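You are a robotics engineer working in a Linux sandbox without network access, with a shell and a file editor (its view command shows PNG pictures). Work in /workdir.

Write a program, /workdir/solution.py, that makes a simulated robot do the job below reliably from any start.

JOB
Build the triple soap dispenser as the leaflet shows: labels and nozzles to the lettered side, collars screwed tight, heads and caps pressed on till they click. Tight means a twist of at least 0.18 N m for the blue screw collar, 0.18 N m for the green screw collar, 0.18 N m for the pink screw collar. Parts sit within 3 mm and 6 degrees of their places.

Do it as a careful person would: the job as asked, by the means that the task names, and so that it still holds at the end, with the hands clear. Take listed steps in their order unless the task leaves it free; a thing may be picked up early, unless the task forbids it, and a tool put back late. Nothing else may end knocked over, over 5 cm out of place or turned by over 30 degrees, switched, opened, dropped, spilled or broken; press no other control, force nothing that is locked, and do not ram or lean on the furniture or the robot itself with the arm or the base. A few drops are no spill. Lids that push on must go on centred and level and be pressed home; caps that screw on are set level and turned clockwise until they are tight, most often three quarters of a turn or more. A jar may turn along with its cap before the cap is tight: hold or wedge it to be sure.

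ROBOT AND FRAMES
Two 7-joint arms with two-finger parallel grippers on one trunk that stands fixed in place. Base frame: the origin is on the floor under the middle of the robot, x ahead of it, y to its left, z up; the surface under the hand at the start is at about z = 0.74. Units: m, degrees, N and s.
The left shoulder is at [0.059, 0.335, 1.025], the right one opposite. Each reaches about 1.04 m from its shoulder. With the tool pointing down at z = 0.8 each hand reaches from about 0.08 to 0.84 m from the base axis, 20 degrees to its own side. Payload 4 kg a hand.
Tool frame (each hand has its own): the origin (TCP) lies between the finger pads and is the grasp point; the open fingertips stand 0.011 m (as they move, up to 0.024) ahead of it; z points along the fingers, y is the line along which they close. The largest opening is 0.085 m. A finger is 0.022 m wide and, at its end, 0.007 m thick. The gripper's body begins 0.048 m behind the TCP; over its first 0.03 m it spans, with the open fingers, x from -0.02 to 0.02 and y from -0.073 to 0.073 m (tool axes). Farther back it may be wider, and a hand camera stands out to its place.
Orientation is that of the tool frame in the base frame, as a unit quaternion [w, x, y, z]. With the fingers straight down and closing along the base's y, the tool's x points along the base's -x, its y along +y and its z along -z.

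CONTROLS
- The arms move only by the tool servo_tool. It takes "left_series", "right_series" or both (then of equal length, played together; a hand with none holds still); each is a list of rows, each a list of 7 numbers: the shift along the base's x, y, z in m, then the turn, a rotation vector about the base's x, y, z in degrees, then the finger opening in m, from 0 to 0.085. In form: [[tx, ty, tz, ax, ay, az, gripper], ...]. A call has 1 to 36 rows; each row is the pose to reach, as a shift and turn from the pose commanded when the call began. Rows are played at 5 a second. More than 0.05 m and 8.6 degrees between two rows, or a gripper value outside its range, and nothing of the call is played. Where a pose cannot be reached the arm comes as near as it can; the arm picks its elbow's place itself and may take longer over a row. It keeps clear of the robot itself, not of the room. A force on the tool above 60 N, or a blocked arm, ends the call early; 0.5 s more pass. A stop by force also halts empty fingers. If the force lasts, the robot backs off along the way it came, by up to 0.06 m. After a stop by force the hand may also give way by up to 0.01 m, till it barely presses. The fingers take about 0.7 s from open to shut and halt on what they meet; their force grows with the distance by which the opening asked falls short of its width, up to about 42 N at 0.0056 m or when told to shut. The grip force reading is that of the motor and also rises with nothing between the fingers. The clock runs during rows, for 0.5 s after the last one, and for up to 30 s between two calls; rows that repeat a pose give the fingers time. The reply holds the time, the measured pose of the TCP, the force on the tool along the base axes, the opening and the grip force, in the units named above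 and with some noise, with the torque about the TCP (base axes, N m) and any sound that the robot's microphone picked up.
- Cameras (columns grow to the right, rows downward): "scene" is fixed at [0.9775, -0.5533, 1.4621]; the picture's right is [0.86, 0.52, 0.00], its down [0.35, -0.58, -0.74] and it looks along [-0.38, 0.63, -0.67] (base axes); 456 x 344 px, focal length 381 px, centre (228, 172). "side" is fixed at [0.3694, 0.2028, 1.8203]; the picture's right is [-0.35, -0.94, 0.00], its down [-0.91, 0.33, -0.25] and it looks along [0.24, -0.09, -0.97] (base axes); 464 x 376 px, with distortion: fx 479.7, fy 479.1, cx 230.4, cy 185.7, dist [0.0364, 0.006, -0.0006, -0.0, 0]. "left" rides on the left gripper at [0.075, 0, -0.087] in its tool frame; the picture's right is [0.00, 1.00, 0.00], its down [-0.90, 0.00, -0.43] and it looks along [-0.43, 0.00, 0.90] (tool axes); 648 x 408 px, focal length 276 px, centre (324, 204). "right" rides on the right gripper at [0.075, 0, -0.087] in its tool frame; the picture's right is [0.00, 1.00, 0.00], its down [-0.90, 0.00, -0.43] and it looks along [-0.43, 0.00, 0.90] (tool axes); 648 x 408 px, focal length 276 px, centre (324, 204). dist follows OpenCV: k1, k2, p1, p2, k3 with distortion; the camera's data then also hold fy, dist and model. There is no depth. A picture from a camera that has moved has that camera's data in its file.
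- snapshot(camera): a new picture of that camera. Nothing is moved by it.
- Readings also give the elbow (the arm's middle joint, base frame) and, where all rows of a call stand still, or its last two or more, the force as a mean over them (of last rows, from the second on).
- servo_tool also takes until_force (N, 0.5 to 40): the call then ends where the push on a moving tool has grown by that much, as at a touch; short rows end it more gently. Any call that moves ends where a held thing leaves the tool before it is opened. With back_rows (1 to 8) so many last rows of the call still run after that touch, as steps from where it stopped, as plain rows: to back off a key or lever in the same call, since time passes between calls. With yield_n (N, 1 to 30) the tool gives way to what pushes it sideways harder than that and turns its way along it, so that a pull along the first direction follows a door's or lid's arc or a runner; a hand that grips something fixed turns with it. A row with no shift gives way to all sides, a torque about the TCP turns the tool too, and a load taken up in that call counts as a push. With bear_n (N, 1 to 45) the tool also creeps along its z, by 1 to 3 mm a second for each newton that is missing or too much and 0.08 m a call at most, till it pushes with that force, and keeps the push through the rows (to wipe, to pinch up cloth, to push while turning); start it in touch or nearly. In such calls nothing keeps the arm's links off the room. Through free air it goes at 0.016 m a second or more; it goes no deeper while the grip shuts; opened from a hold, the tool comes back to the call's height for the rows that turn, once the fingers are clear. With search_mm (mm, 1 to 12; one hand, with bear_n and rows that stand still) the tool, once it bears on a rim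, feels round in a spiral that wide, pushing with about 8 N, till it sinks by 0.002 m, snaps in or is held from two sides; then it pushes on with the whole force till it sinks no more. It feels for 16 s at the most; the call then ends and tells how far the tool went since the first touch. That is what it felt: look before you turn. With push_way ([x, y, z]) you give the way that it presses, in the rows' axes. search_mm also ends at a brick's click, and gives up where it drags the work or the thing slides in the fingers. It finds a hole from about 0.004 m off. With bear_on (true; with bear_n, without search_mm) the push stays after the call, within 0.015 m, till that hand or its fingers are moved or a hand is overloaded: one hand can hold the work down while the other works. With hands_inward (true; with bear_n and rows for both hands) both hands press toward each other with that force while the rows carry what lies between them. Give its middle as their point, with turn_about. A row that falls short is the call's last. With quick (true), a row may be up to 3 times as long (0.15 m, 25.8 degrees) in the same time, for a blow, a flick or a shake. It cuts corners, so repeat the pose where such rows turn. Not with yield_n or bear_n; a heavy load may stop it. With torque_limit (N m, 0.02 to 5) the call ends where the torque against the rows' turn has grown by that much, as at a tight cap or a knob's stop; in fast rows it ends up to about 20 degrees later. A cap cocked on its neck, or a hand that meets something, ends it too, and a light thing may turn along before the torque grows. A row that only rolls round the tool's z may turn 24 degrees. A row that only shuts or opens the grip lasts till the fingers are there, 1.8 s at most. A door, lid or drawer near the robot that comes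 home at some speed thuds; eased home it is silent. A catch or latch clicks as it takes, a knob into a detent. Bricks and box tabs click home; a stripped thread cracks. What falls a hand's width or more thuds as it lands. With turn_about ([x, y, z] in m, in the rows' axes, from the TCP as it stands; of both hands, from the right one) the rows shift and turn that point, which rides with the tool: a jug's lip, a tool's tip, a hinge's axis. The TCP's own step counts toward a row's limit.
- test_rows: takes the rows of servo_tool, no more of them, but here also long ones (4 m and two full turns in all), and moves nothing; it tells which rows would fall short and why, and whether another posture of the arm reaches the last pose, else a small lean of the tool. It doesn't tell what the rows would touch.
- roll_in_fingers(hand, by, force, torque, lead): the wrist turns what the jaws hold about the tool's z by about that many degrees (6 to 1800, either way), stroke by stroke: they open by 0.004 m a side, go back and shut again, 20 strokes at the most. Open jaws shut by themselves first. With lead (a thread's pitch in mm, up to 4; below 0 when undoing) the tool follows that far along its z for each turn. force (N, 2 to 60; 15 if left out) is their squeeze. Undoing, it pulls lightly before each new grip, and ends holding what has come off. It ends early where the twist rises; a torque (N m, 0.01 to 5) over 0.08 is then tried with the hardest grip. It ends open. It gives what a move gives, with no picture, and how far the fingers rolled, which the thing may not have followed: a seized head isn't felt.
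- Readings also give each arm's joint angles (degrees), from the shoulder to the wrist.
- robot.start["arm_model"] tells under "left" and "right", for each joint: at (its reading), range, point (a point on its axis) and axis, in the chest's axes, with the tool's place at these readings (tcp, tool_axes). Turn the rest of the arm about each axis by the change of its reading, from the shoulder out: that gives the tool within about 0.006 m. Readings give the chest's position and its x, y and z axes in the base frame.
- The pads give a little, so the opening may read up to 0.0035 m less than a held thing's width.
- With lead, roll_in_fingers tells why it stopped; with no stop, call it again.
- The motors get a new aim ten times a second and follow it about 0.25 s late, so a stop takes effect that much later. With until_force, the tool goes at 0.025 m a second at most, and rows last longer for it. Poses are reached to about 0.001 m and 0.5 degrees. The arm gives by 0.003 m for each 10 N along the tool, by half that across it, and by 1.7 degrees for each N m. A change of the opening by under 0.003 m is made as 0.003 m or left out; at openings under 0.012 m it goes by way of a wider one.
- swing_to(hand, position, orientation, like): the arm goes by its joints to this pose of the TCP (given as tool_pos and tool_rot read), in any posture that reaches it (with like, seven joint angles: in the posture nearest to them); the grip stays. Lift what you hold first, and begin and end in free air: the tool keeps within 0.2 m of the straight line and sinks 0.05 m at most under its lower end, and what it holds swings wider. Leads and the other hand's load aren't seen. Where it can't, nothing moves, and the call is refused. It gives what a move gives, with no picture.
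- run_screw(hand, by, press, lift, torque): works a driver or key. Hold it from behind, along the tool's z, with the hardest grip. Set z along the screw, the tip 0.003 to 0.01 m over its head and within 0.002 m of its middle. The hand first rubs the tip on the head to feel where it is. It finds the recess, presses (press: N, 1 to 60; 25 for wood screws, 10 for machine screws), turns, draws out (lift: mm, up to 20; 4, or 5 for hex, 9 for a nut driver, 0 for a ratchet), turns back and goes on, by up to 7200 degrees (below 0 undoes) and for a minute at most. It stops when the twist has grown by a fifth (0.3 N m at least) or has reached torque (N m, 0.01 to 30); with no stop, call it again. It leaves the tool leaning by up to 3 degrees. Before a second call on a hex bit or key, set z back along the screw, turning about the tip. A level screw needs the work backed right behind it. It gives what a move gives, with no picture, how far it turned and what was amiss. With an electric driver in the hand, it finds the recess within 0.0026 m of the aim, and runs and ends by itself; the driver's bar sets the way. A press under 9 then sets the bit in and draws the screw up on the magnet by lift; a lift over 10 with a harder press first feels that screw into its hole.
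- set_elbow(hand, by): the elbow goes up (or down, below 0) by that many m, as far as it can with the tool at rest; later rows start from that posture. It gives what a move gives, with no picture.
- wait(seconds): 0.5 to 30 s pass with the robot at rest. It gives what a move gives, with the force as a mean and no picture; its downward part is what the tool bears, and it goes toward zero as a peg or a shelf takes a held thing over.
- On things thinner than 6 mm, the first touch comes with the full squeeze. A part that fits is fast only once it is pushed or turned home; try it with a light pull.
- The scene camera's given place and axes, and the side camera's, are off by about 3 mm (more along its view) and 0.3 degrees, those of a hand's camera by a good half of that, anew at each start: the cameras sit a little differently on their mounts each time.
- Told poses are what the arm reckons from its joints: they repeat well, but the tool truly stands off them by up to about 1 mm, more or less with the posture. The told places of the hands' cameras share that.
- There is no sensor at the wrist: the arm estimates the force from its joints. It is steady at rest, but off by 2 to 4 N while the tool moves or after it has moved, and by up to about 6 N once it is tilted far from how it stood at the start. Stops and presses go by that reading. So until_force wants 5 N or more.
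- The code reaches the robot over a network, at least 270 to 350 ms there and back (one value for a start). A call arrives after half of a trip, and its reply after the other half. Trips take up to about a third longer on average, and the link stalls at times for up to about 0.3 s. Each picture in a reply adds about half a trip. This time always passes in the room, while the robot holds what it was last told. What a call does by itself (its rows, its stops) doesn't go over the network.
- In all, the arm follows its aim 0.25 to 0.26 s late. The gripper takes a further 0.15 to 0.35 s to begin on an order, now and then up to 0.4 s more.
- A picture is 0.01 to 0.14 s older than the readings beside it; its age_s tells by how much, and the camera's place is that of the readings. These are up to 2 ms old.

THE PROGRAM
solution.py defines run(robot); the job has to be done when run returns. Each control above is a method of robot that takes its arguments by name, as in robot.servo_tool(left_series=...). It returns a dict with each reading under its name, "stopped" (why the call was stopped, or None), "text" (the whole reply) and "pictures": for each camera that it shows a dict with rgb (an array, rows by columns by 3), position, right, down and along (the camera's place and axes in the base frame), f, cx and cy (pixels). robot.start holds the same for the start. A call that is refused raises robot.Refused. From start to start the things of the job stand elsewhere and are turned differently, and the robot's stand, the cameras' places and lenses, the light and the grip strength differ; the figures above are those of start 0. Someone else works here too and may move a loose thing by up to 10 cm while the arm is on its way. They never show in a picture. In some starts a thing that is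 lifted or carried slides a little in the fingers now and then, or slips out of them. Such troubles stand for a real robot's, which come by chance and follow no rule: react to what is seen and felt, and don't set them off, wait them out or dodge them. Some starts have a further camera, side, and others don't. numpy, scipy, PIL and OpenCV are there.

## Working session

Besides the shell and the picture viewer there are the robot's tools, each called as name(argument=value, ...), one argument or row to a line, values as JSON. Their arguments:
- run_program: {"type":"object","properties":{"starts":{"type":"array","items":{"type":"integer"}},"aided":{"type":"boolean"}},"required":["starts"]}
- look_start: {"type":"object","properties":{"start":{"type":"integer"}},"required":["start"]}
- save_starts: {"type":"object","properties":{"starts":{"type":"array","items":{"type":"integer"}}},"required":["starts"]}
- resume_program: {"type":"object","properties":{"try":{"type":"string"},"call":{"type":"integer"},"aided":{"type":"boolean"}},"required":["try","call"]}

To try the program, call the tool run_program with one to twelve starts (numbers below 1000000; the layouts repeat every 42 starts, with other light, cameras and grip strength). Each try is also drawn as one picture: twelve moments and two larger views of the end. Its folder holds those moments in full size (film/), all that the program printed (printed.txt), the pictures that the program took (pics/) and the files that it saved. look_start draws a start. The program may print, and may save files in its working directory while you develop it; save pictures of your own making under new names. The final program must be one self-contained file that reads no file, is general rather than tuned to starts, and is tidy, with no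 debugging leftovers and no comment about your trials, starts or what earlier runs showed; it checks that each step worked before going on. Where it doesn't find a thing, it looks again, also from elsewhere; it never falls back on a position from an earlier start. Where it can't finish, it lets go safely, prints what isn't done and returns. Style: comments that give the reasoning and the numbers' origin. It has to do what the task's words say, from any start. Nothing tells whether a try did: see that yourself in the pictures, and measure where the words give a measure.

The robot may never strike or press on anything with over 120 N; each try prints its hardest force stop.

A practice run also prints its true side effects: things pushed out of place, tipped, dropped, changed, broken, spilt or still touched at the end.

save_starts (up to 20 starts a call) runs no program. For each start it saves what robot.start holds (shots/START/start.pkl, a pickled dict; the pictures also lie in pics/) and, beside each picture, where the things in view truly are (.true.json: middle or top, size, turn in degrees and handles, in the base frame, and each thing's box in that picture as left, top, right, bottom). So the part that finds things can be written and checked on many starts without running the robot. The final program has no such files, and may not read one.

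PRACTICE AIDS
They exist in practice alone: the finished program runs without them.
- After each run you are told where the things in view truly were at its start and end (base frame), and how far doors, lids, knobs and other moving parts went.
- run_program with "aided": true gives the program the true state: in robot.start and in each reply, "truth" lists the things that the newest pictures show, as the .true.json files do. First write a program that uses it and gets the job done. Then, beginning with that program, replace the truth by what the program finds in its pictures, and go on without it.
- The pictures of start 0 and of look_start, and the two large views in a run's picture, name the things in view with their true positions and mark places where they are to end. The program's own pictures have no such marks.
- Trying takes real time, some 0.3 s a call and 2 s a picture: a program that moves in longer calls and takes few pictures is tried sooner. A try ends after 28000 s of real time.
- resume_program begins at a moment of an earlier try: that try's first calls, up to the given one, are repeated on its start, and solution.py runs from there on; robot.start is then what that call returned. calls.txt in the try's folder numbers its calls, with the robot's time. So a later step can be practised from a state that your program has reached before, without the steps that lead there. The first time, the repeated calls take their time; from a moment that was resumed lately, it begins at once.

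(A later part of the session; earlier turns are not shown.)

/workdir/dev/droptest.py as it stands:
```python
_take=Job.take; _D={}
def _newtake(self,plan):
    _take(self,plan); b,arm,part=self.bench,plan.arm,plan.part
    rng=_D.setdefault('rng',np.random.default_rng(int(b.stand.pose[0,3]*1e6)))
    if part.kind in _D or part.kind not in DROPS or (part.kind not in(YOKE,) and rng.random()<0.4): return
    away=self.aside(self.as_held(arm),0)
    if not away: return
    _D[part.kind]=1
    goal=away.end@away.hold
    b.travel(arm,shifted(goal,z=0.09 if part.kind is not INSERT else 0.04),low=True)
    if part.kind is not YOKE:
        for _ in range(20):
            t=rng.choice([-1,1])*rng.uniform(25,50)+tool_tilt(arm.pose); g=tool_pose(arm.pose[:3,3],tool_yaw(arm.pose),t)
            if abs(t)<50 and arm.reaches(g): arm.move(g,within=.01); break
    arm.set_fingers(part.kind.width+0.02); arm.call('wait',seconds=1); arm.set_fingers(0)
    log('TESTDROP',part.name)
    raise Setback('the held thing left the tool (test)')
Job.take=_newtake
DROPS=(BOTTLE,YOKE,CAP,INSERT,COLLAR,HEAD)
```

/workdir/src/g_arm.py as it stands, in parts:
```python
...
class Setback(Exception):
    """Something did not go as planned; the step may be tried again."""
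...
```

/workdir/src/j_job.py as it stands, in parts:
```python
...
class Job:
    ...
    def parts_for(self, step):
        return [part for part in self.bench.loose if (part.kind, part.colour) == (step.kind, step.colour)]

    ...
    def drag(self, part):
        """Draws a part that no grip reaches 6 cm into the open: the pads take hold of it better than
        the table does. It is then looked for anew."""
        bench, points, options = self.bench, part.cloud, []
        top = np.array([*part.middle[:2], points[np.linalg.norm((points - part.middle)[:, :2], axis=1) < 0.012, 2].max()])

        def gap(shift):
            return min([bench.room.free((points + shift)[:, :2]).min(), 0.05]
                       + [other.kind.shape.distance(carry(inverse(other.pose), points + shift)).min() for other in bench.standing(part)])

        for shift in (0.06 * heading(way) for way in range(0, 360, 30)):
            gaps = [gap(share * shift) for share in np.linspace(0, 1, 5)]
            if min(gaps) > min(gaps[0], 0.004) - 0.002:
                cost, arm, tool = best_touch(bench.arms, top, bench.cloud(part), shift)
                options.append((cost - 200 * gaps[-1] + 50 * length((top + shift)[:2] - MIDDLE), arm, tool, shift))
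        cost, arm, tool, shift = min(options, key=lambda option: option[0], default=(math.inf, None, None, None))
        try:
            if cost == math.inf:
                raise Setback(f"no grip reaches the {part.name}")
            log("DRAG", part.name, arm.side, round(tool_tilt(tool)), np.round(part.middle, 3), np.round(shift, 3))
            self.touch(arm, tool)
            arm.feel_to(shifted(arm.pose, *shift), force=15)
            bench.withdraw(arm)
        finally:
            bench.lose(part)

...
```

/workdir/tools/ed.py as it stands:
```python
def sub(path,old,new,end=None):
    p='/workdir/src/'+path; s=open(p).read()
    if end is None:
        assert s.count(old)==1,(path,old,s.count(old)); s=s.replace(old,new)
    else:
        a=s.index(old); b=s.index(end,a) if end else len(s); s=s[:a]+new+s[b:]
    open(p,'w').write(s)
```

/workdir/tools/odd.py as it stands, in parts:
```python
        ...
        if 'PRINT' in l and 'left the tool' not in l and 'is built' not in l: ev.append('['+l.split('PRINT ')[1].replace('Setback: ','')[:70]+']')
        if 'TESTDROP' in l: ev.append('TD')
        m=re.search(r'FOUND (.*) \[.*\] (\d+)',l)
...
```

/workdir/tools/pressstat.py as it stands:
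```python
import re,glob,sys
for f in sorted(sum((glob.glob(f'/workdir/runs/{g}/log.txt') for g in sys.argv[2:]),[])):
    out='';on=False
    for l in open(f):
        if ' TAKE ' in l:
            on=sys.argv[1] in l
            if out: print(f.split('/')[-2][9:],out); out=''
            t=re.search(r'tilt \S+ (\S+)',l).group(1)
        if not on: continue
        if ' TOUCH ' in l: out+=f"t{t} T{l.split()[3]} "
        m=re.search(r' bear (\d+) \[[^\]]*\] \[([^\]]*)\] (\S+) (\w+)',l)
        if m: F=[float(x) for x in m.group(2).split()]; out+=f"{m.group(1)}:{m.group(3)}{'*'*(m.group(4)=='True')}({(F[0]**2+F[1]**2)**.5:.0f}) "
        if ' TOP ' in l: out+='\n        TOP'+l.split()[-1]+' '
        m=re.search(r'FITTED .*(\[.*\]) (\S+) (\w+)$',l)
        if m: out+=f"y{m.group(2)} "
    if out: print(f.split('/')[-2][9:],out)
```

View /workdir/view/held.png

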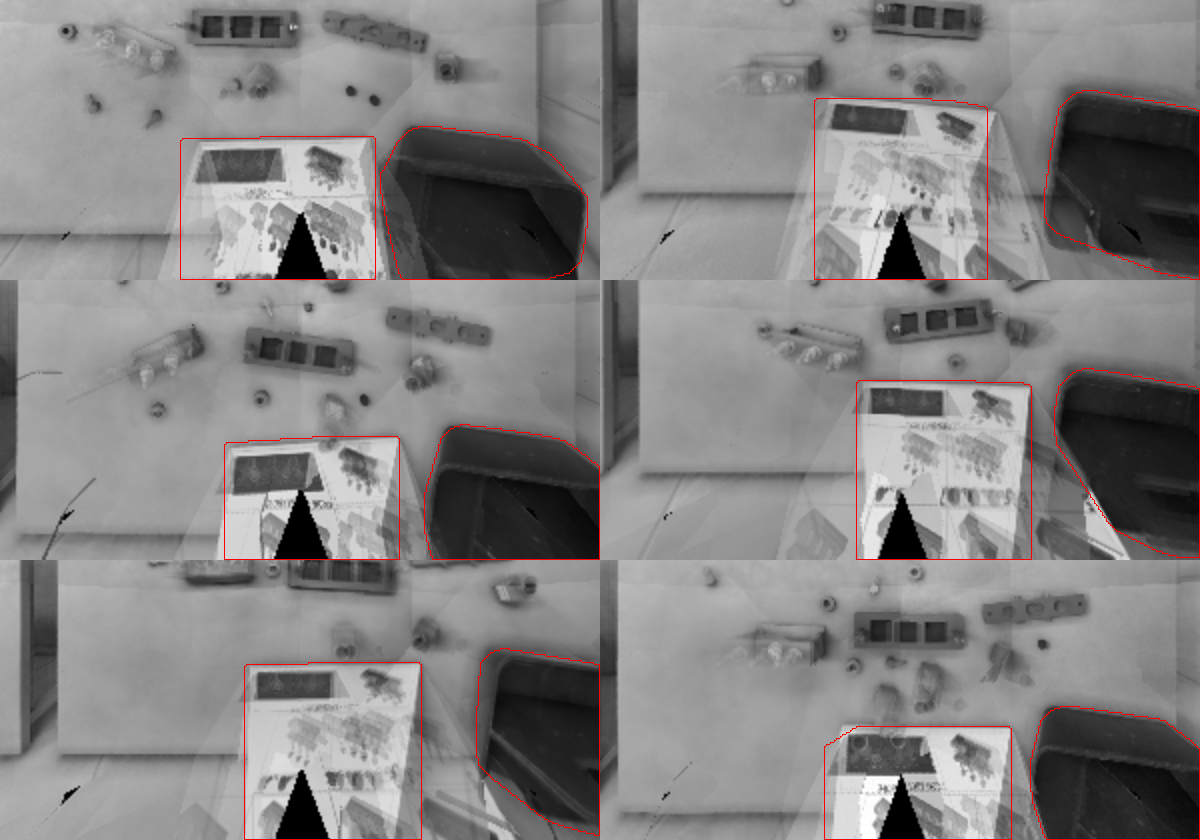

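```bash
cd /workdir && cat > /tmp/e3.py <<'E'
exec(open('/workdir/tools/ed.py').read())
sub('j_job.py','''            if min(gaps) > min(gaps[0], 0.004) - 0.002:''','''            if min(gaps) > min(gaps[0], 0.004) - 0.002 and not part.racked:''')
E
python3 /tmp/e3.py; cat > dev/dragtest.py <<'E'
_choose=Job.choose; _G=set()
def _newchoose(self,step):
    if step.kind in _D and step.kind not in _G:
        _G.add(step.kind); P=self.parts_for(step); P.sort(key=lambda p:p is not _D.get('last'))
        if not P[0].racked:
            self.drag(P[0]); raise Setback('dragged (test)')
    return _choose(self,step)
Job.choose=_newchoose
E
sed -i "s/    _D\[part.kind\]=1/    _D[part.kind]=1; _D['last']=part/" dev/droptest.py
sed -i "s/        if 'TESTDROP' in l: ev.append('TD')/        if 'TESTDROP' in l: ev.append('TD')\n        if ' DRAG ' in l: ev.append('DRAG')/" tools/odd.py
tools/build.sh dev/trace.py dev/droptest.py dev/dragtest.py
```

```text
(no output)
```

run_program(
  starts=[116,119,120,123,117,114,121,122],
  aided=true,
)

```text
start 116: the program ran to its end; ended at 2227 s after 1049 calls; force stops 0; side effects: none; picture: runs/028_start116/film.png
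truly, at the start (base frame, m): dispenser stand middle [0.542, 0.091, 0.796], turned -83.0 degrees; blue dispenser bottle middle [0.435, 0.085, 0.796], turned -153.0 degrees; pump insert middle [0.615, -0.141, 0.812], turned -103.0 degrees; green dispenser bottle middle [0.563, 0.287, 0.796], turned 170.0 degrees; pump insert middle [0.603, -0.19, 0.812], turned -103.0 degrees; pink dispenser bottle middle [0.3, 0.118, 0.796], turned -31.0 degrees; pump insert middle [0.592, -0.238, 0.812], turned -103.0 degrees; yoke plate middle [0.393, 0.382, 0.758], turned -63.0 degrees; blue screw collar middle [0.648, 0.137, 0.749], turned -57.0 degrees; blue pump head middle [0.378, -0.038, 0.75], turned -166.0 degrees; green screw collar middle [0.28, -0.301, 0.749], turned 96.0 degrees; green pump head middle [0.437, -0.209, 0.75], turned -123.0 degrees; pink screw collar middle [0.567, -0.338, 0.749], turned 11.0 degrees; pink pump head middle [0.289, -0.117, 0.75], turned -150.0 degrees; lock cap middle [0.429, 0.018, 0.749], turned -141.0 degrees; lock cap middle [0.282, 0.336, 0.749], turned -100.0 degrees
truly, at the end (base frame, m): dispenser stand middle [0.543, 0.09, 0.796], turned -84.0 degrees; blue dispenser bottle middle [0.536, 0.158, 0.804], turned -84.0 degrees; pump insert middle [0.551, 0.023, 0.843], turned -53.0 degrees; green dispenser bottle middle [0.543, 0.09, 0.804], turned -85.0 degrees; pump insert middle [0.536, 0.157, 0.843], turned -83.0 degrees; pink dispenser bottle middle [0.551, 0.022, 0.804], turned -84.0 degrees; pump insert middle [0.542, 0.09, 0.843], turned -72.0 degrees; yoke plate middle [0.542, 0.09, 0.838], turned -83.0 degrees; blue screw collar middle [0.536, 0.158, 0.857], turned -68.0 degrees; blue pump head middle [0.524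, 0.157, 0.902], turned -86.0 degrees; green screw collar middle [0.543, 0.09, 0.857], turned 136.0 degrees; green pump head middle [0.531, 0.089, 0.902], turned -85.0 degrees; pink screw collar middle [0.551, 0.022, 0.857], turned 37.0 degrees; pink pump head middle [0.539, 0.021, 0.902], turned -83.0 degrees; lock cap middle [0.53, 0.204, 0.851], turned -120.0 degrees; lock cap middle [0.556, -0.023, 0.851], turned 57.0 degrees
t 2226.9 fitted 15

start 119: the program ran to its end; ended at 2285 s after 1086 calls; force stops 0; side effects: none; picture: runs/028_start119/film.png
truly, at the start (base frame, m): dispenser stand middle [0.487, 0.061, 0.796], turned -94.0 degrees; blue dispenser bottle middle [0.625, 0.069, 0.796], turned -54.0 degrees; pump insert middle [0.615, -0.234, 0.812], turned -88.0 degrees; green dispenser bottle middle [0.388, 0.212, 0.796], turned 82.0 degrees; pump insert middle [0.617, -0.284, 0.812], turned -88.0 degrees; pink dispenser bottle middle [0.293, 0.278, 0.796], turned -119.0 degrees; pump insert middle [0.618, -0.334, 0.812], turned -88.0 degrees; yoke plate middle [0.391, 0.385, 0.758], turned -82.0 degrees; blue screw collar middle [0.621, -0.011, 0.749], turned 174.0 degrees; blue pump head middle [0.39, -0.398, 0.75], turned 150.0 degrees; green screw collar middle [0.524, -0.154, 0.749], turned 135.0 degrees; green pump head middle [0.354, -0.029, 0.75], turned -50.0 degrees; pink screw collar middle [0.438, -0.283, 0.749], turned 133.0 degrees; pink pump head middle [0.239, -0.025, 0.75], turned 65.0 degrees; lock cap middle [0.372, 0.032, 0.749], turned 26.0 degrees; lock cap middle [0.281, 0.481, 0.749], turned -89.0 degrees
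truly, at the end (base frame, m): dispenser stand middle [0.487, 0.061, 0.796], turned -95.0 degrees; blue dispenser bottle middle [0.493, 0.129, 0.804], turned -95.0 degrees; pump insert middle [0.483, -0.006, 0.843], turned -141.0 degrees; green dispenser bottle middle [0.488, 0.062, 0.804], turned -95.0 degrees; pump insert middle [0.493, 0.128, 0.843], turned -51.0 degrees; pink dispenser bottle middle [0.482, -0.006, 0.804], turned -96.0 degrees; pump insert middle [0.488, 0.062, 0.843], turned -46.0 degrees; yoke plate middle [0.487, 0.061, 0.838], turned -95.0 degrees; blue screw collar middle [0.493, 0.129, 0.857], turned 175.0 degrees; blue pump head middle [0.481, 0.13, 0.902], turned -93.0 degrees; green screw collar middle [0.488, 0.062, 0.857], turned 168.0 degrees; green pump head middle [0.476, 0.063, 0.902], turned -95.0 degrees; pink screw collar middle [0.482, -0.006, 0.857], turned 147.0 degrees; pink pump head middle [0.47, -0.005, 0.902], turned -94.0 degrees; lock cap middle [0.496, 0.175, 0.851], turned 52.0 degrees; lock cap middle [0.478, -0.052, 0.851], turned -99.0 degrees
t 2284.7 fitted 15

start 120: the program ran to its end; ended at 2304 s after 1062 calls; force stops 0; side effects: ds head0 on the floor; picture: runs/028_start120/film.png
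truly, at the start (base frame, m): dispenser stand middle [0.616, -0.006, 0.796], turned -97.0 degrees; blue dispenser bottle middle [0.443, 0.084, 0.796], turned -79.0 degrees; pump insert middle [0.6, -0.284, 0.812], turned -64.0 degrees; green dispenser bottle middle [0.656, 0.299, 0.796], turned -69.0 degrees; pump insert middle [0.622, -0.329, 0.812], turned -64.0 degrees; pink dispenser bottle middle [0.754, 0.074, 0.796], turned -115.0 degrees; pump insert middle [0.643, -0.374, 0.812], turned -64.0 degrees; yoke plate middle [0.556, 0.335, 0.758], turned -101.0 degrees; blue screw collar middle [0.734, -0.098, 0.749], turned 139.0 degrees; blue pump head middle [0.432, -0.44, 0.75], turned -118.0 degrees; green screw collar middle [0.46, -0.197, 0.749], turned -72.0 degrees; green pump head middle [0.427, -0.011, 0.75], turned -12.0 degrees; pink screw collar middle [0.767, -0.355, 0.749], turned 119.0 degrees; pink pump head middle [0.512, -0.083, 0.75], turned 115.0 degrees; lock cap middle [0.511, 0.017, 0.749], turned 124.0 degrees; lock cap middle [0.738, 0.156, 0.749], turned 49.0 degrees
truly, at the end (base frame, m): dispenser stand middle [0.616, -0.007, 0.796], turned -97.0 degrees; blue dispenser bottle middle [0.624, 0.061, 0.804], turned -99.0 degrees; pump insert middle [0.608, -0.074, 0.843], turned 80.0 degrees; green dispenser bottle middle [0.616, -0.007, 0.804], turned -99.0 degrees; pump insert middle [0.624, 0.061, 0.843], turned -75.0 degrees; pink dispenser bottle middle [0.607, -0.074, 0.804], turned -99.0 degrees; pump insert middle [0.615, -0.007, 0.843], turned -40.0 degrees; yoke plate middle [0.616, -0.006, 0.838], turned -97.0 degrees; blue screw collar middle [0.624, 0.061, 0.857], turned 136.0 degrees; blue pump head middle [-0.071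, -0.622, 0.009], turned 161.0 degrees; green screw collar middle [0.616, -0.007, 0.857], turned 5.0 degrees; green pump head middle [0.427, -0.011, 0.75], turned -12.0 degrees; pink screw collar middle [0.607, -0.074, 0.857], turned 113.0 degrees; pink pump head middle [0.49, -0.084, 0.75], turned 122.0 degrees; lock cap middle [0.601, -0.12, 0.851], turned -176.0 degrees; lock cap middle [0.63, 0.107, 0.851], turned 41.0 degrees
Stopped, because the blue head is nowhere to be seen. Not done: blue head, green head, pink head.
t 2304.1 fitted 12

start 123: the program ran to its end; ended at 685 s after 341 calls; force stops 0; side effects: none; picture: runs/028_start123/film.png
truly, at the start (base frame, m): dispenser stand middle [0.512, -0.143, 0.796], turned 89.0 degrees; blue dispenser bottle middle [0.396, -0.024, 0.796], turned 140.0 degrees; pump insert middle [0.58, -0.355, 0.812], turned -113.0 degrees; green dispenser bottle middle [0.6, 0.359, 0.796], turned -90.0 degrees; pump insert middle [0.56, -0.401, 0.812], turned -113.0 degrees; pink dispenser bottle middle [0.629, -0.098, 0.796], turned 138.0 degrees; pump insert middle [0.541, -0.447, 0.812], turned -113.0 degrees; yoke plate middle [0.521, 0.18, 0.758], turned -103.0 degrees; blue screw collar middle [0.403, -0.16, 0.749], turned -88.0 degrees; blue pump head middle [0.696, -0.514, 0.75], turned -73.0 degrees; green screw collar middle [0.522, -0.575, 0.749], turned 28.0 degrees; green pump head middle [0.737, -0.367, 0.75], turned 47.0 degrees; pink screw collar middle [0.408, -0.298, 0.749], turned -21.0 degrees; pink pump head middle [0.656, -0.174, 0.75], turned 26.0 degrees; lock cap middle [0.667, 0.123, 0.749], turned 105.0 degrees; lock cap middle [0.689, 0.18, 0.749], turned -67.0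 degrees
truly, at the end (base frame, m): dispenser stand middle [0.512, -0.143, 0.796], turned 89.0 degrees; blue dispenser bottle middle [0.51, -0.211, 0.804], turned 89.0 degrees; pump insert middle [0.58, -0.355, 0.812], turned -113.0 degrees; green dispenser bottle middle [0.511, -0.143, 0.804], turned 90.0 degrees; pump insert middle [0.56, -0.401, 0.812], turned -113.0 degrees; pink dispenser bottle middle [0.513, -0.074, 0.804], turned 89.0 degrees; pump insert middle [0.541, -0.447, 0.812], turned -113.0 degrees; yoke plate middle [0.538, 0.429, 0.744], turned -60.0 degrees; blue screw collar middle [0.403, -0.16, 0.749], turned -88.0 degrees; blue pump head middle [0.696, -0.514, 0.75], turned -73.0 degrees; green screw collar middle [0.522, -0.575, 0.749], turned 28.0 degrees; green pump head middle [0.592, 0.051, 0.75], turned 94.0 degrees; pink screw collar middle [0.408, -0.298, 0.749], turned -21.0 degrees; pink pump head middle [0.656, -0.174, 0.75], turned 26.0 degrees; lock cap middle [0.667, 0.123, 0.749], turned 105.0 degrees; lock cap middle [0.689, 0.18, 0.749], turned -67.0 degrees
CRASH ValueError('zero-size array to reduction operation maximum which has no identity')
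t 684.5 fitted 3

start 117: the program ran to its end; ended at 3170 s after 1551 calls; force stops 0; side effects: none; picture: runs/028_start117/film.png
truly, at the start (base frame, m): dispenser stand middle [0.674, -0.158, 0.796], turned 18.0 degrees; blue dispenser bottle middle [0.517, 0.376, 0.796], turned 147.0 degrees; pump insert middle [0.789, -0.335, 0.812], turned -123.0 degrees; green dispenser bottle middle [0.745, 0.231, 0.796], turned 123.0 degrees; pump insert middle [0.761, -0.377, 0.812], turned -123.0 degrees; pink dispenser bottle middle [0.541, 0.212, 0.796], turned -21.0 degrees; pump insert middle [0.733, -0.418, 0.812], turned -123.0 degrees; yoke plate middle [0.651, 0.224, 0.758], turned -96.0 degrees; blue screw collar middle [0.543, -0.367, 0.749], turned -88.0 degrees; blue pump head middle [0.623, -0.52, 0.75], turned 32.0 degrees; green screw collar middle [0.746, -0.539, 0.749], turned -75.0 degrees; green pump head middle [0.483, -0.082, 0.75], turned 4.0 degrees; pink screw collar middle [0.669, 0.0, 0.749], turned 154.0 degrees; pink pump head middle [0.567, -0.303, 0.75], turned 9.0 degrees; lock cap middle [0.465, 0.112, 0.749], turned 131.0 degrees; lock cap middle [0.517, 0.295, 0.749], turned 126.0 degrees
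truly, at the end (base frame, m): dispenser stand middle [0.674, -0.159, 0.796], turned 18.0 degrees; blue dispenser bottle middle [0.61, -0.179, 0.804], turned 16.0 degrees; pump insert middle [0.675, -0.159, 0.843], turned -102.0 degrees; green dispenser bottle middle [0.675, -0.159, 0.804], turned 18.0 degrees; pump insert middle [0.836, -0.243, 0.751], turned 8.0 degrees; pink dispenser bottle middle [0.74, -0.138, 0.804], turned 18.0 degrees; pump insert middle [0.609, -0.179, 0.843], turned -105.0 degrees; yoke plate middle [0.675, -0.159, 0.838], turned -162.0 degrees; blue screw collar middle [0.61, -0.179, 0.857], turned 124.0 degrees; blue pump head middle [0.613, -0.191, 0.902], turned 18.0 degrees; green screw collar middle [0.675, -0.159, 0.857], turned -56.0 degrees; green pump head middle [0.679, -0.171, 0.902], turned 18.0 degrees; pink screw collar middle [0.74, -0.138, 0.857], turned 138.0 degrees; pink pump head middle [0.532, -0.028, 0.749], turned 92.0 degrees; lock cap middle [0.783, -0.124, 0.851], turned -57.0 degrees; lock cap middle [0.566, -0.193, 0.851], turned 83.0 degrees
Stopped, because it went wrong too often. Not done: pink head.
t 3170.1 fitted 14

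start 114: the program ran to its end; ended at 3084 s after 1426 calls; force stops 0; side effects: none; picture: runs/028_start114/film.png
truly, at the start (base frame, m): dispenser stand middle [0.534, 0.041, 0.796], turned -26.0 degrees; blue dispenser bottle middle [0.658, 0.379, 0.796], turned 156.0 degrees; pump insert middle [0.718, -0.177, 0.812], turned -96.0 degrees; green dispenser bottle middle [0.564, 0.524, 0.796], turned -94.0 degrees; pump insert middle [0.712, -0.227, 0.812], turned -96.0 degrees; pink dispenser bottle middle [0.468, 0.489, 0.796], turned -56.0 degrees; pump insert middle [0.706, -0.276, 0.812], turned -96.0 degrees; yoke plate middle [0.548, 0.297, 0.758], turned -101.0 degrees; blue screw collar middle [0.742, 0.055, 0.749], turned -12.0 degrees; blue pump head middle [0.485, -0.12, 0.75], turned 92.0 degrees; green screw collar middle [0.802, -0.115, 0.749], turned 95.0 degrees; green pump head middle [0.624, -0.24, 0.75], turned 87.0 degrees; pink screw collar middle [0.668, 0.215, 0.749], turned -54.0 degrees; pink pump head middle [0.587, -0.316, 0.75], turned 78.0 degrees; lock cap middle [0.747, 0.131, 0.749], turned -57.0 degrees; lock cap middle [0.723, 0.258, 0.749], turned -125.0 degrees
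truly, at the end (base frame, m): dispenser stand middle [0.534, 0.041, 0.796], turned -26.0 degrees; blue dispenser bottle middle [0.473, 0.071, 0.804], turned -27.0 degrees; pump insert middle [0.596, 0.01, 0.843], turned 65.0 degrees; green dispenser bottle middle [0.535, 0.041, 0.804], turned -27.0 degrees; pump insert middle [0.474, 0.071, 0.843], turned -57.0 degrees; pink dispenser bottle middle [0.596, 0.011, 0.804], turned -26.0 degrees; pump insert middle [0.535, 0.041, 0.843], turned -56.0 degrees; yoke plate middle [0.535, 0.041, 0.838], turned 154.0 degrees; blue screw collar middle [0.473, 0.071, 0.857], turned -22.0 degrees; blue pump head middle [0.468, 0.06, 0.902], turned -26.0 degrees; green screw collar middle [0.535, 0.041, 0.857], turned -43.0 degrees; green pump head middle [0.529, 0.03, 0.902], turned -28.0 degrees; pink screw collar middle [0.596, 0.011, 0.857], turned -101.0 degrees; pink pump head middle [0.59, 0.0, 0.902], turned -29.0 degrees; lock cap middle [0.637, -0.009, 0.851], turned 4.0 degrees; lock cap middle [0.432, 0.091, 0.851], turned -152.0 degrees
t 3083.4 fitted 15

start 121: the program ran to its end; ended at 971 s after 393 calls; force stops 0; side effects: none; picture: runs/028_start121/film.png
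truly, at the start (base frame, m): dispenser stand middle [0.446, -0.052, 0.796], turned -3.0 degrees; blue dispenser bottle middle [0.587, 0.171, 0.796], turned -138.0 degrees; pump insert middle [0.42, -0.227, 0.812], turned -68.0 degrees; green dispenser bottle middle [0.562, 0.341, 0.796], turned 55.0 degrees; pump insert middle [0.438, -0.273, 0.812], turned -68.0 degrees; pink dispenser bottle middle [0.295, 0.141, 0.796], turned 155.0 degrees; pump insert middle [0.457, -0.319, 0.812], turned -68.0 degrees; yoke plate middle [0.481, 0.17, 0.758], turned -88.0 degrees; blue screw collar middle [0.621, -0.252, 0.749], turned -95.0 degrees; blue pump head middle [0.612, -0.154, 0.75], turned 87.0 degrees; green screw collar middle [0.314, -0.329, 0.749], turned -44.0 degrees; green pump head middle [0.31, -0.464, 0.75], turned 49.0 degrees; pink screw collar middle [0.284, -0.251, 0.749], turned -111.0 degrees; pink pump head middle [0.501, -0.444, 0.75], turned -97.0 degrees; lock cap middle [0.401, 0.186, 0.749], turned -12.0 degrees; lock cap middle [0.301, 0.245, 0.749], turned -79.0 degrees
truly, at the end (base frame, m): dispenser stand middle [0.446, -0.052, 0.796], turned -3.0 degrees; blue dispenser bottle middle [0.612, 0.256, 0.764], turned 178.0 degrees; pump insert middle [0.42, -0.227, 0.812], turned -68.0 degrees; green dispenser bottle middle [0.46, 0.43, 0.796], turned 60.0 degrees; pump insert middle [0.438, -0.273, 0.812], turned -68.0 degrees; pink dispenser bottle middle [0.295, 0.141, 0.796], turned 155.0 degrees; pump insert middle [0.457, -0.319, 0.812], turned -68.0 degrees; yoke plate middle [0.713, -0.443, 0.744], turned -159.0 degrees; blue screw collar middle [0.621, -0.252, 0.749], turned -95.0 degrees; blue pump head middle [0.612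, -0.154, 0.75], turned 87.0 degrees; green screw collar middle [0.314, -0.329, 0.749], turned -44.0 degrees; green pump head middle [0.31, -0.464, 0.75], turned 49.0 degrees; pink screw collar middle [0.284, -0.251, 0.749], turned -111.0 degrees; pink pump head middle [0.501, -0.444, 0.75], turned -97.0 degrees; lock cap middle [0.401, 0.186, 0.749], turned -12.0 degrees; lock cap middle [0.301, 0.245, 0.749], turned -79.0 degrees
Stopped, because it went wrong too often. Not done: blue bottle, green bottle, pink bottle, yoke, left cap, right cap, blue bottle's insert, green bottle's insert, pink bottle's insert, blue collar, green collar, pink collar, blue head, green head, pink head.
t 971.1 fitted 0

start 122: the program ran to its end; ended at 2086 s after 995 calls; force stops 0; side effects: none; picture: runs/028_start122/film.png
truly, at the start (base frame, m): dispenser stand middle [0.425, 0.074, 0.796], turned 143.0 degrees; blue dispenser bottle middle [0.671, 0.046, 0.796], turned -105.0 degrees; pump insert middle [0.533, -0.126, 0.812], turned -80.0 degrees; green dispenser bottle middle [0.618, 0.182, 0.796], turned -28.0 degrees; pump insert middle [0.542, -0.175, 0.812], turned -80.0 degrees; pink dispenser bottle middle [0.565, 0.283, 0.796], turned 168.0 degrees; pump insert middle [0.551, -0.224, 0.812], turned -80.0 degrees; yoke plate middle [0.426, 0.375, 0.758], turned -80.0 degrees; blue screw collar middle [0.464, -0.323, 0.749], turned 81.0 degrees; blue pump head middle [0.319, -0.269, 0.75], turned -170.0 degrees; green screw collar middle [0.459, -0.44, 0.749], turned 6.0 degrees; green pump head middle [0.639, -0.066, 0.75], turned -18.0 degrees; pink screw collar middle [0.606, 0.088, 0.749], turned 4.0 degrees; pink pump head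 middle [0.357, -0.086, 0.75], turned 147.0 degrees; lock cap middle [0.328, 0.224, 0.749], turned -27.0 degrees; lock cap middle [0.519, 0.483, 0.749], turned 136.0 degrees
truly, at the end (base frame, m): dispenser stand middle [0.425, 0.074, 0.796], turned 142.0 degrees; blue dispenser bottle middle [0.479, 0.033, 0.804], turned 144.0 degrees; pump insert middle [0.479, 0.032, 0.843], turned -81.0 degrees; green dispenser bottle middle [0.425, 0.073, 0.804], turned 142.0 degrees; pump insert middle [0.425, 0.074, 0.843], turned -53.0 degrees; pink dispenser bottle middle [0.372, 0.115, 0.804], turned 142.0 degrees; pump insert middle [0.372, 0.115, 0.843], turned -97.0 degrees; yoke plate middle [0.425, 0.073, 0.838], turned -38.0 degrees; blue screw collar middle [0.479, 0.033, 0.857], turned -11.0 degrees; blue pump head middle [0.486, 0.042, 0.902], turned 144.0 degrees; green screw collar middle [0.425, 0.073, 0.857], turned 55.0 degrees; green pump head middle [0.432, 0.083, 0.902], turned 142.0 degrees; pink screw collar middle [0.372, 0.115, 0.857], turned -15.0 degrees; pink pump head middle [0.379, 0.124, 0.902], turned 143.0 degrees; lock cap middle [0.516, 0.004, 0.851], turned -81.0 degrees; lock cap middle [0.335, 0.143, 0.851], turned 113.0 degrees
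t 2085.7 fitted 15
```

```bash
cd /workdir && python3 tools/odd.py '028_start117' | cut -c1-330; python3 tools/odd.py '028_start121' | cut -c1-330; python3 tools/odd.py '028_start120' | tail -4 | cut -c1-330; tail -22 runs/028_start123/log.txt | grep -v '^ *\(File\|\^\|~\)' | cut -c1-200 | tail -8
```

```text
== 028_start117
 99 blue bottle left c3.0 t20 20 | TD F:bot0 DRAG [dragged (test)] F:bot90
 191 blue bottle left c6.0 t-38 53 lean 90 0 | F:bot0
 262 blue bottle left c2.9 t20 20 | #36[4.0,-0.4,1.8]t3y-0 T-3.6
 332 green bottle left c3.7 t-30 -30 | DROP@354 F:bot90
 383 green bottle right c9.7 t-30 60 lean 90 0 | F:bot0
 483 green bottle right c0.6 t0 0 | #58[-0.4,-0.5,5.3]t0y1
 532 pink bottle right c2.1 t-20 -20 | T3.5
 582 yoke right c6.6 t-20 -20 | #72[-2.2,0.7,4.2]t4y0 T-4.6
 630 cap right c3.0 t0 0 | TD F:cap89 DRAG [dragged (test)] F:cap88
 737 cap right c4.2 t-20 -20 | b4
 797 cap right c8.1 t-35 33 lean 88 20 | F:cap0
 851 cap right c4.1 t-20 -20 | DROP@876 F:cap176
 906 cap right c25.1 t44 -45 lean 176 90 | F:cap84
 972 cap left c7.4 t24 -40 lean 84 20 | F:cap0
 1028 cap right c4.0 t-20 -20 | T5.3
 1137 insert right c4.8 t-10 -10 | TD F:ins82 DRAG [dragged (test)] F:ins82
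 1303 insert left c7.9 t37 -45 lean 82 0 | #141[16.3,2.3,16.3]t22y0 T5.9
 1357 blue collar right c2.0 t0 0 | TD F:col179 [no grip reaches the blue collar] F:col180
 1460 blue collar left c21.9 t45 -45 lean 180 90 | F:col90
 1528 blue collar right c6.7 t-45 45 lean 90 0 | F:col0
 1592 blue collar right c2.4 t-10 -10 | DROP@1628 F:col0
 1968 pink collar right c2.8 t-10 -10 | #188[0.0,0.4,-3.7]t0y0 T-3.2
 2123 blue head right c1.4 t0 0 | TD F:hea89 DRAG [dragged (test)] F:hea90
 2246 blue head right c16.9 t-30 40 lean 90 20 | F:hea0
 2380 green head right c1.4 t-10 -10 | #214[-0.4,-0.8,-0.5]t0y-7 b4
 2437 pink head right c3.5 t30 30 | #219[1.7,1.3,-0.8]t0y-6 b5x TOP-20 b3x [the pink head has not clicked] [the pink head has not stayed in its place] F:hea179 DRAG F:hea178
 2630 pink head right c40.8 t-17 -15 lean 178 180 | F:hea179
 2701 pink head left c20.8 t-46 45 lean 179 90 | F:hea91
 2772 pink head right c12.6 t-31 40 lean 91 20 | F:hea123
 2841 pink head right c18.4 t11 -23 lean 123 90 | F:hea91
 2908 pink head left c12.6 t-31 40 lean 91 20 | F:hea90
 2970 pink head right c14.3 t-30 40 lean 90 20 | F:hea92
 3047 pink head right c16.6 t-24 48 lean 92 20 |  3088 reply servo_tool [] ["right hand out of reach, approached as far as the arm can: row 4 (row 4: the arm would meet the robot's body; short by 0.0  3089 reply servo_tool [] ["right hand out of reach, approached as far as the arm can: row 1 (row 1: the arm would meet the robot'
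== 028_start121
 107 blue bottle left c1.2 t0 0 | TD F:bot91 DRAG [dragged (test)] F:bot89
 219 green bottle left c0.3 t0 0 | [the green bottle is not where it was] F:bot0
 260 green bottle left c0.3 t0 0 | F:bot0
 324 yoke right c1.7 t0 0 | TD F:yok0 DRAG F:bot89 DRAG F:bot88 DRAG F:bot89 DRAG F:bot88 DRAG F:bot89 DRAG F:bot88 DRAG F:bot88 DRAG F:bot88 DRAG F:bot88 DRAG F:bot89 DRAG [Stopped, because it went wrong too often. Not done: blue bottle, green]
 1697 green collar right c6.8 t46 -45 lean 91 0 | F:col0
 1917 pink collar right c2.6 t-10 -10 | DROP@1945 F:col0
 1971 pink collar right c2.3 t0 0 | T2.2
 2142 blue head right c3.3 t-10 -10 | TD [Stopped, because the blue head is nowhere to be seen. Not done: blue h]
    self.bring(step)
    plan, direct = self.choose(step)
    self.drag(P[0]); raise Setback('dragged (test)')
    top = np.array([*part.middle[:2], points[np.linalg.norm((points - part.middle)[:, :2], axis=1) < 0.012, 2].max()])
    return umr_maximum(a, axis, None, out, keepdims, initial, where)
ValueError: zero-size array to reduction operation maximum which has no identity

   684 END cpu 73
```

```bash
cd /workdir && for f in runs/028_start1*/log.txt; do awk -v s=${f:14:3} '/ DRAG /{d=$0; sub(/ *[0-9]+ DRAG /,"",d); on=1} on&&/FOUND/{f=$0; sub(/.*FOUND [a-z ]*/,"",f); print s, d, "->", f; on=0}' $f; done | sed 's/  */ /g'; python3 tools/pressstat.py head '028*' | cut -c1-200
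```

```text
114 blue bottle right -10 [0.706 0.007 0.764] [-0. -0.06 0. ] -> [ 0.707 -0.003 0.765] 89
114 cap left -20 [0.751 0.078 0.748] [-0.06 0. 0. ] -> [0.751 0.088 0.748] 176
114 insert right 0 [ 0.632 -0.129 0.752] [-0.052 -0.03 0. ] -> [ 0.63 -0.141 0.752] 83
114 green collar left 0 [0.66 0.181 0.757] [-0.03 -0.052 0. ] -> [0.659 0.15 0.75 ] 0
114 blue head right 0 [ 0.645 -0.199 0.752] [-0.052 0.03 0. ] -> [ 0.646 -0.2 0.752] 91
116 green bottle left 0 [0.613 0.394 0.79 ] [-0.03 -0.052 0. ] -> [0.621 0.389 0.79 ] 0
116 cap left 0 [0.366 0.13 0.751] [ 0.052 -0.03 0. ] -> [0.365 0.13 0.75 ] 91
116 insert left 0 [ 0.457 -0.111 0.752] [-0.052 -0.03 0. ] -> [ 0.458 -0.112 0.752] 83
116 blue collar left 0 [0.431 0.094 0.75 ] [-0. -0.06 0. ] -> [0.431 0.093 0.75 ] 0
116 green head right 0 [ 0.458 -0.206 0.747] [0. 0.06 0. ] -> [ 0.458 -0.205 0.747] 179
117 blue bottle left 0 [0.571 0.373 0.79 ] [-0.052 0.03 0. ] -> [0.522 0.409 0.764] 90
117 cap left 0 [0.561 0.128 0.751] [-0.03 -0.052 0. ] -> [0.562 0.128 0.751] 88
117 insert left 0 [ 0.566 -0.059 0.752] [0. 0.06 0. ] -> [ 0.569 -0.063 0.753] 82
117 blue head left 0 [0.665 0.048 0.752] [-0.052 -0.03 0. ] -> [0.668 0.05 0.752] 90
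117 pink head right -20 [ 0.853 -0.353 0.747] [-0. -0.06 0. ] -> [ 0.854 -0.359 0.747] 178
119 blue bottle left 0 [0.643 0.315 0.764] [-0.03 -0.052 0. ] -> [0.631 0.294 0.764] 90
119 cap left 0 [0.321 0.094 0.751] [ 0.052 -0.03 0. ] -> [0.321 0.094 0.75 ] 90
119 insert left 0 [ 0.374 -0.192 0.752] [0.052 0.03 0. ] -> [ 0.382 -0.188 0.752] 83
119 green collar right 0 [ 0.648 -0.171 0.75 ] [-0.03 0.052 0. ] -> [ 0.65 -0.171 0.75 ] 0
119 blue head right 0 [ 0.466 -0.261 0.747] [0. 0.06 0. ] -> [ 0.467 -0.262 0.747] 178
120 cap right 0 [ 0.525 -0.036 0.751] [-0.03 0.052 0. ] -> [ 0.519 -0.033 0.751] 86
120 insert right 0 [ 0.691 -0.231 0.752] [-0.03 0.052 0. ] -> [ 0.686 -0.224 0.752] 82
120 green collar left 38 [ 0.597 -0.168 0.748] [-0.052 -0.03 0. ] -> [ 0.548 -0.197 0.747] 179
121 blue bottle left 0 [0.611 0.317 0.764] [-0. -0.06 0. ] -> [0.61 0.313 0.766] 89
121 blue bottle left 0 [0.609 0.312 0.766] [-0. -0.06 0. ] -> [0.613 0.309 0.766] 89
121 blue bottle left 0 [0.613 0.309 0.766] [-0. -0.06 0. ] -> [0.609 0.31 0.766] 88
121 blue bottle left 0 [0.609 0.31 0.766] [-0. -0.06 0. ] -> [0.613 0.306 0.766] 89
121 blue bottle left 0 [0.613 0.306 0.766] [-0. -0.06 0. ] -> [0.611 0.306 0.766] 88
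121 blue bottle left 0 [0.611 0.306 0.766] [-0. -0.06 0. ] -> [0.614 0.304 0.766] 89
121 blue bottle left 0 [0.614 0.304 0.766] [-0. -0.06 0. ] -> [0.61 0.299 0.765] 88
121 blue bottle left 0 [0.61 0.299 0.765] [-0. -0.06 0. ] -> [0.61 0.289 0.765] 88
121 blue bottle left 0 [0.61 0.289 0.765] [-0. -0.06 0. ] -> [0.611 0.284 0.765] 88
121 blue bottle left 0 [0.611 0.284 0.765] [-0. -0.06 0. ] -> [0.611 0.28 0.765] 88
121 blue bottle left 0 [0.611 0.28 0.765] [-0. -0.06 0. ] -> [0.612 0.267 0.765] 89
122 cap left 10 [0.356 0.358 0.751] [-0. -0.06 0. ] -> [0.356 0.358 0.751] 93
122 insert right 0 [ 0.642 -0.447 0.752] [-0.03 0.052 0. ] -> [ 0.652 -0.441 0.752] 83
122 green head left 0 [0.67 0.053 0.747] [-0.052 -0.03 0. ] -> [0.661 0.048 0.747] 177
123 blue bottle right -10 [ 0.773 -0.27 0.787] [-0.06 0. 0. ] -> [ 0.757 -0.278 0.764] 90
123 blue bottle right -10 [ 0.756 -0.278 0.764] [-0.06 0. 0. ] -> [ 0.736 -0.278 0.764] 90
114 t0 T0.1 14:0.0(3) 18:0.4(3) 22:0.5(3) 26:0.6(3) 30:1.4*(4) 6:1.3*(2) y-0.3 
114 t0 T0.2 14:0.2(3) 18:0.1(4) 22:0.3(3) 26:0.7(3) 30:3.3*(3) 6:3.3*(3) y-1.8 
114 t-10 T0.7 14:0.2(3) 18:0.4(4) 22:0.6(4) 26:1.0(5) 30:3.4(4) 6:4.4*(3) y-3.1 
116 t0 T0.1 14:0.1(3) 18:0.2(4) 22:0.3(3) 26:0.5(2) 30:0.6(2) 6:-0.1(2) y-1.9 
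        TOP0 14:0.3(2) 22:0.4(3) 28:0.6(3) 34:1.6*(5) 6:0.9*(2) y-2.3 
116 t0 T0.3 14:0.3(1) 18:0.3(2) 22:1.3*(2) 6:1.2*(2) y-0.7 
116 t0 T0.1 14:0.1(3) 18:0.1(4) 22:0.2(3) 26:0.3(2) 30:0.4(2) 6:-0.1(1) y0.7 
        TOP0 14:0.2(1) 22:0.4(3) 28:0.6(4) 34:1.6*(6) 6:1.3*(2) y1.2 
117 t0 T0.2 14:0.4(2) 18:1.3*(3) 6:1.4*(1) y-0.1 
117 t-10 T-0.1 14:0.3(3) 18:0.4(3) 22:0.5(4) 26:1.7*(3) 6:1.7*(2) y1.0 
117 t30 T0.5 14:0.2(2) 18:0.5(3) 22:0.6(2) 26:0.9(3) 30:1.2(3) 6:0.2(2) y-2.0 
        TOP-20 14:0.3(4) 22:0.6(5) 28:30.4(10) 6:31.9(7) 
119 t0 T0.0 14:0.3(1) 18:0.5(2) 22:0.6(2) 26:0.7(3) 30:0.9(2) 6:0.4(2) y2.0 
        TOP0 14:0.3(1) 22:0.4(3) 28:0.5(3) 34:1.5*(4) 6:0.7*(1) y1.8 
119 t0 T0.1 14:0.1(2) 18:0.1(2) 22:0.2(3) 26:0.5(3) 30:0.7(3) 6:0.1(2) y-1.3 
        TOP0 14:0.4(2) 22:0.5(3) 28:0.6(5) 34:1.5*(5) 6:0.9*(1) y-1.2 
119 t0 T0.3 14:0.3(2) 18:0.4(2) 22:1.2*(2) 6:1.2*(2) y0.8 
122 t-10 T0.2 14:0.7(2) 18:0.8(2) 22:0.9(2) 26:1.0(2) 30:2.5(3) 6:1.9(1) y-0.7 
        TOP0 14:0.3(1) 22:0.3(2) 28:0.4(2) 34:1.5*(5) 6:1.3*(2) y-1.2 
122 t0 T0.8 14:0.5(2) 18:1.0(3) 22:1.1(2) 26:1.3(2) 30:2.4(3) 6:1.6(2) y3.3 
122 t0 T-1.0 14:0.3(2) 18:0.4(3) 22:0.5(2) 26:0.5(3) 30:1.7*(4) 6:1.4*(3) y-1.0 
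122 t0 T-0.1 14:0.2(1) 18:0.1(3) 22:0.2(3) 26:0.4(4) 30:1.9*(3) 6:1.6*(2) y0.8 
```

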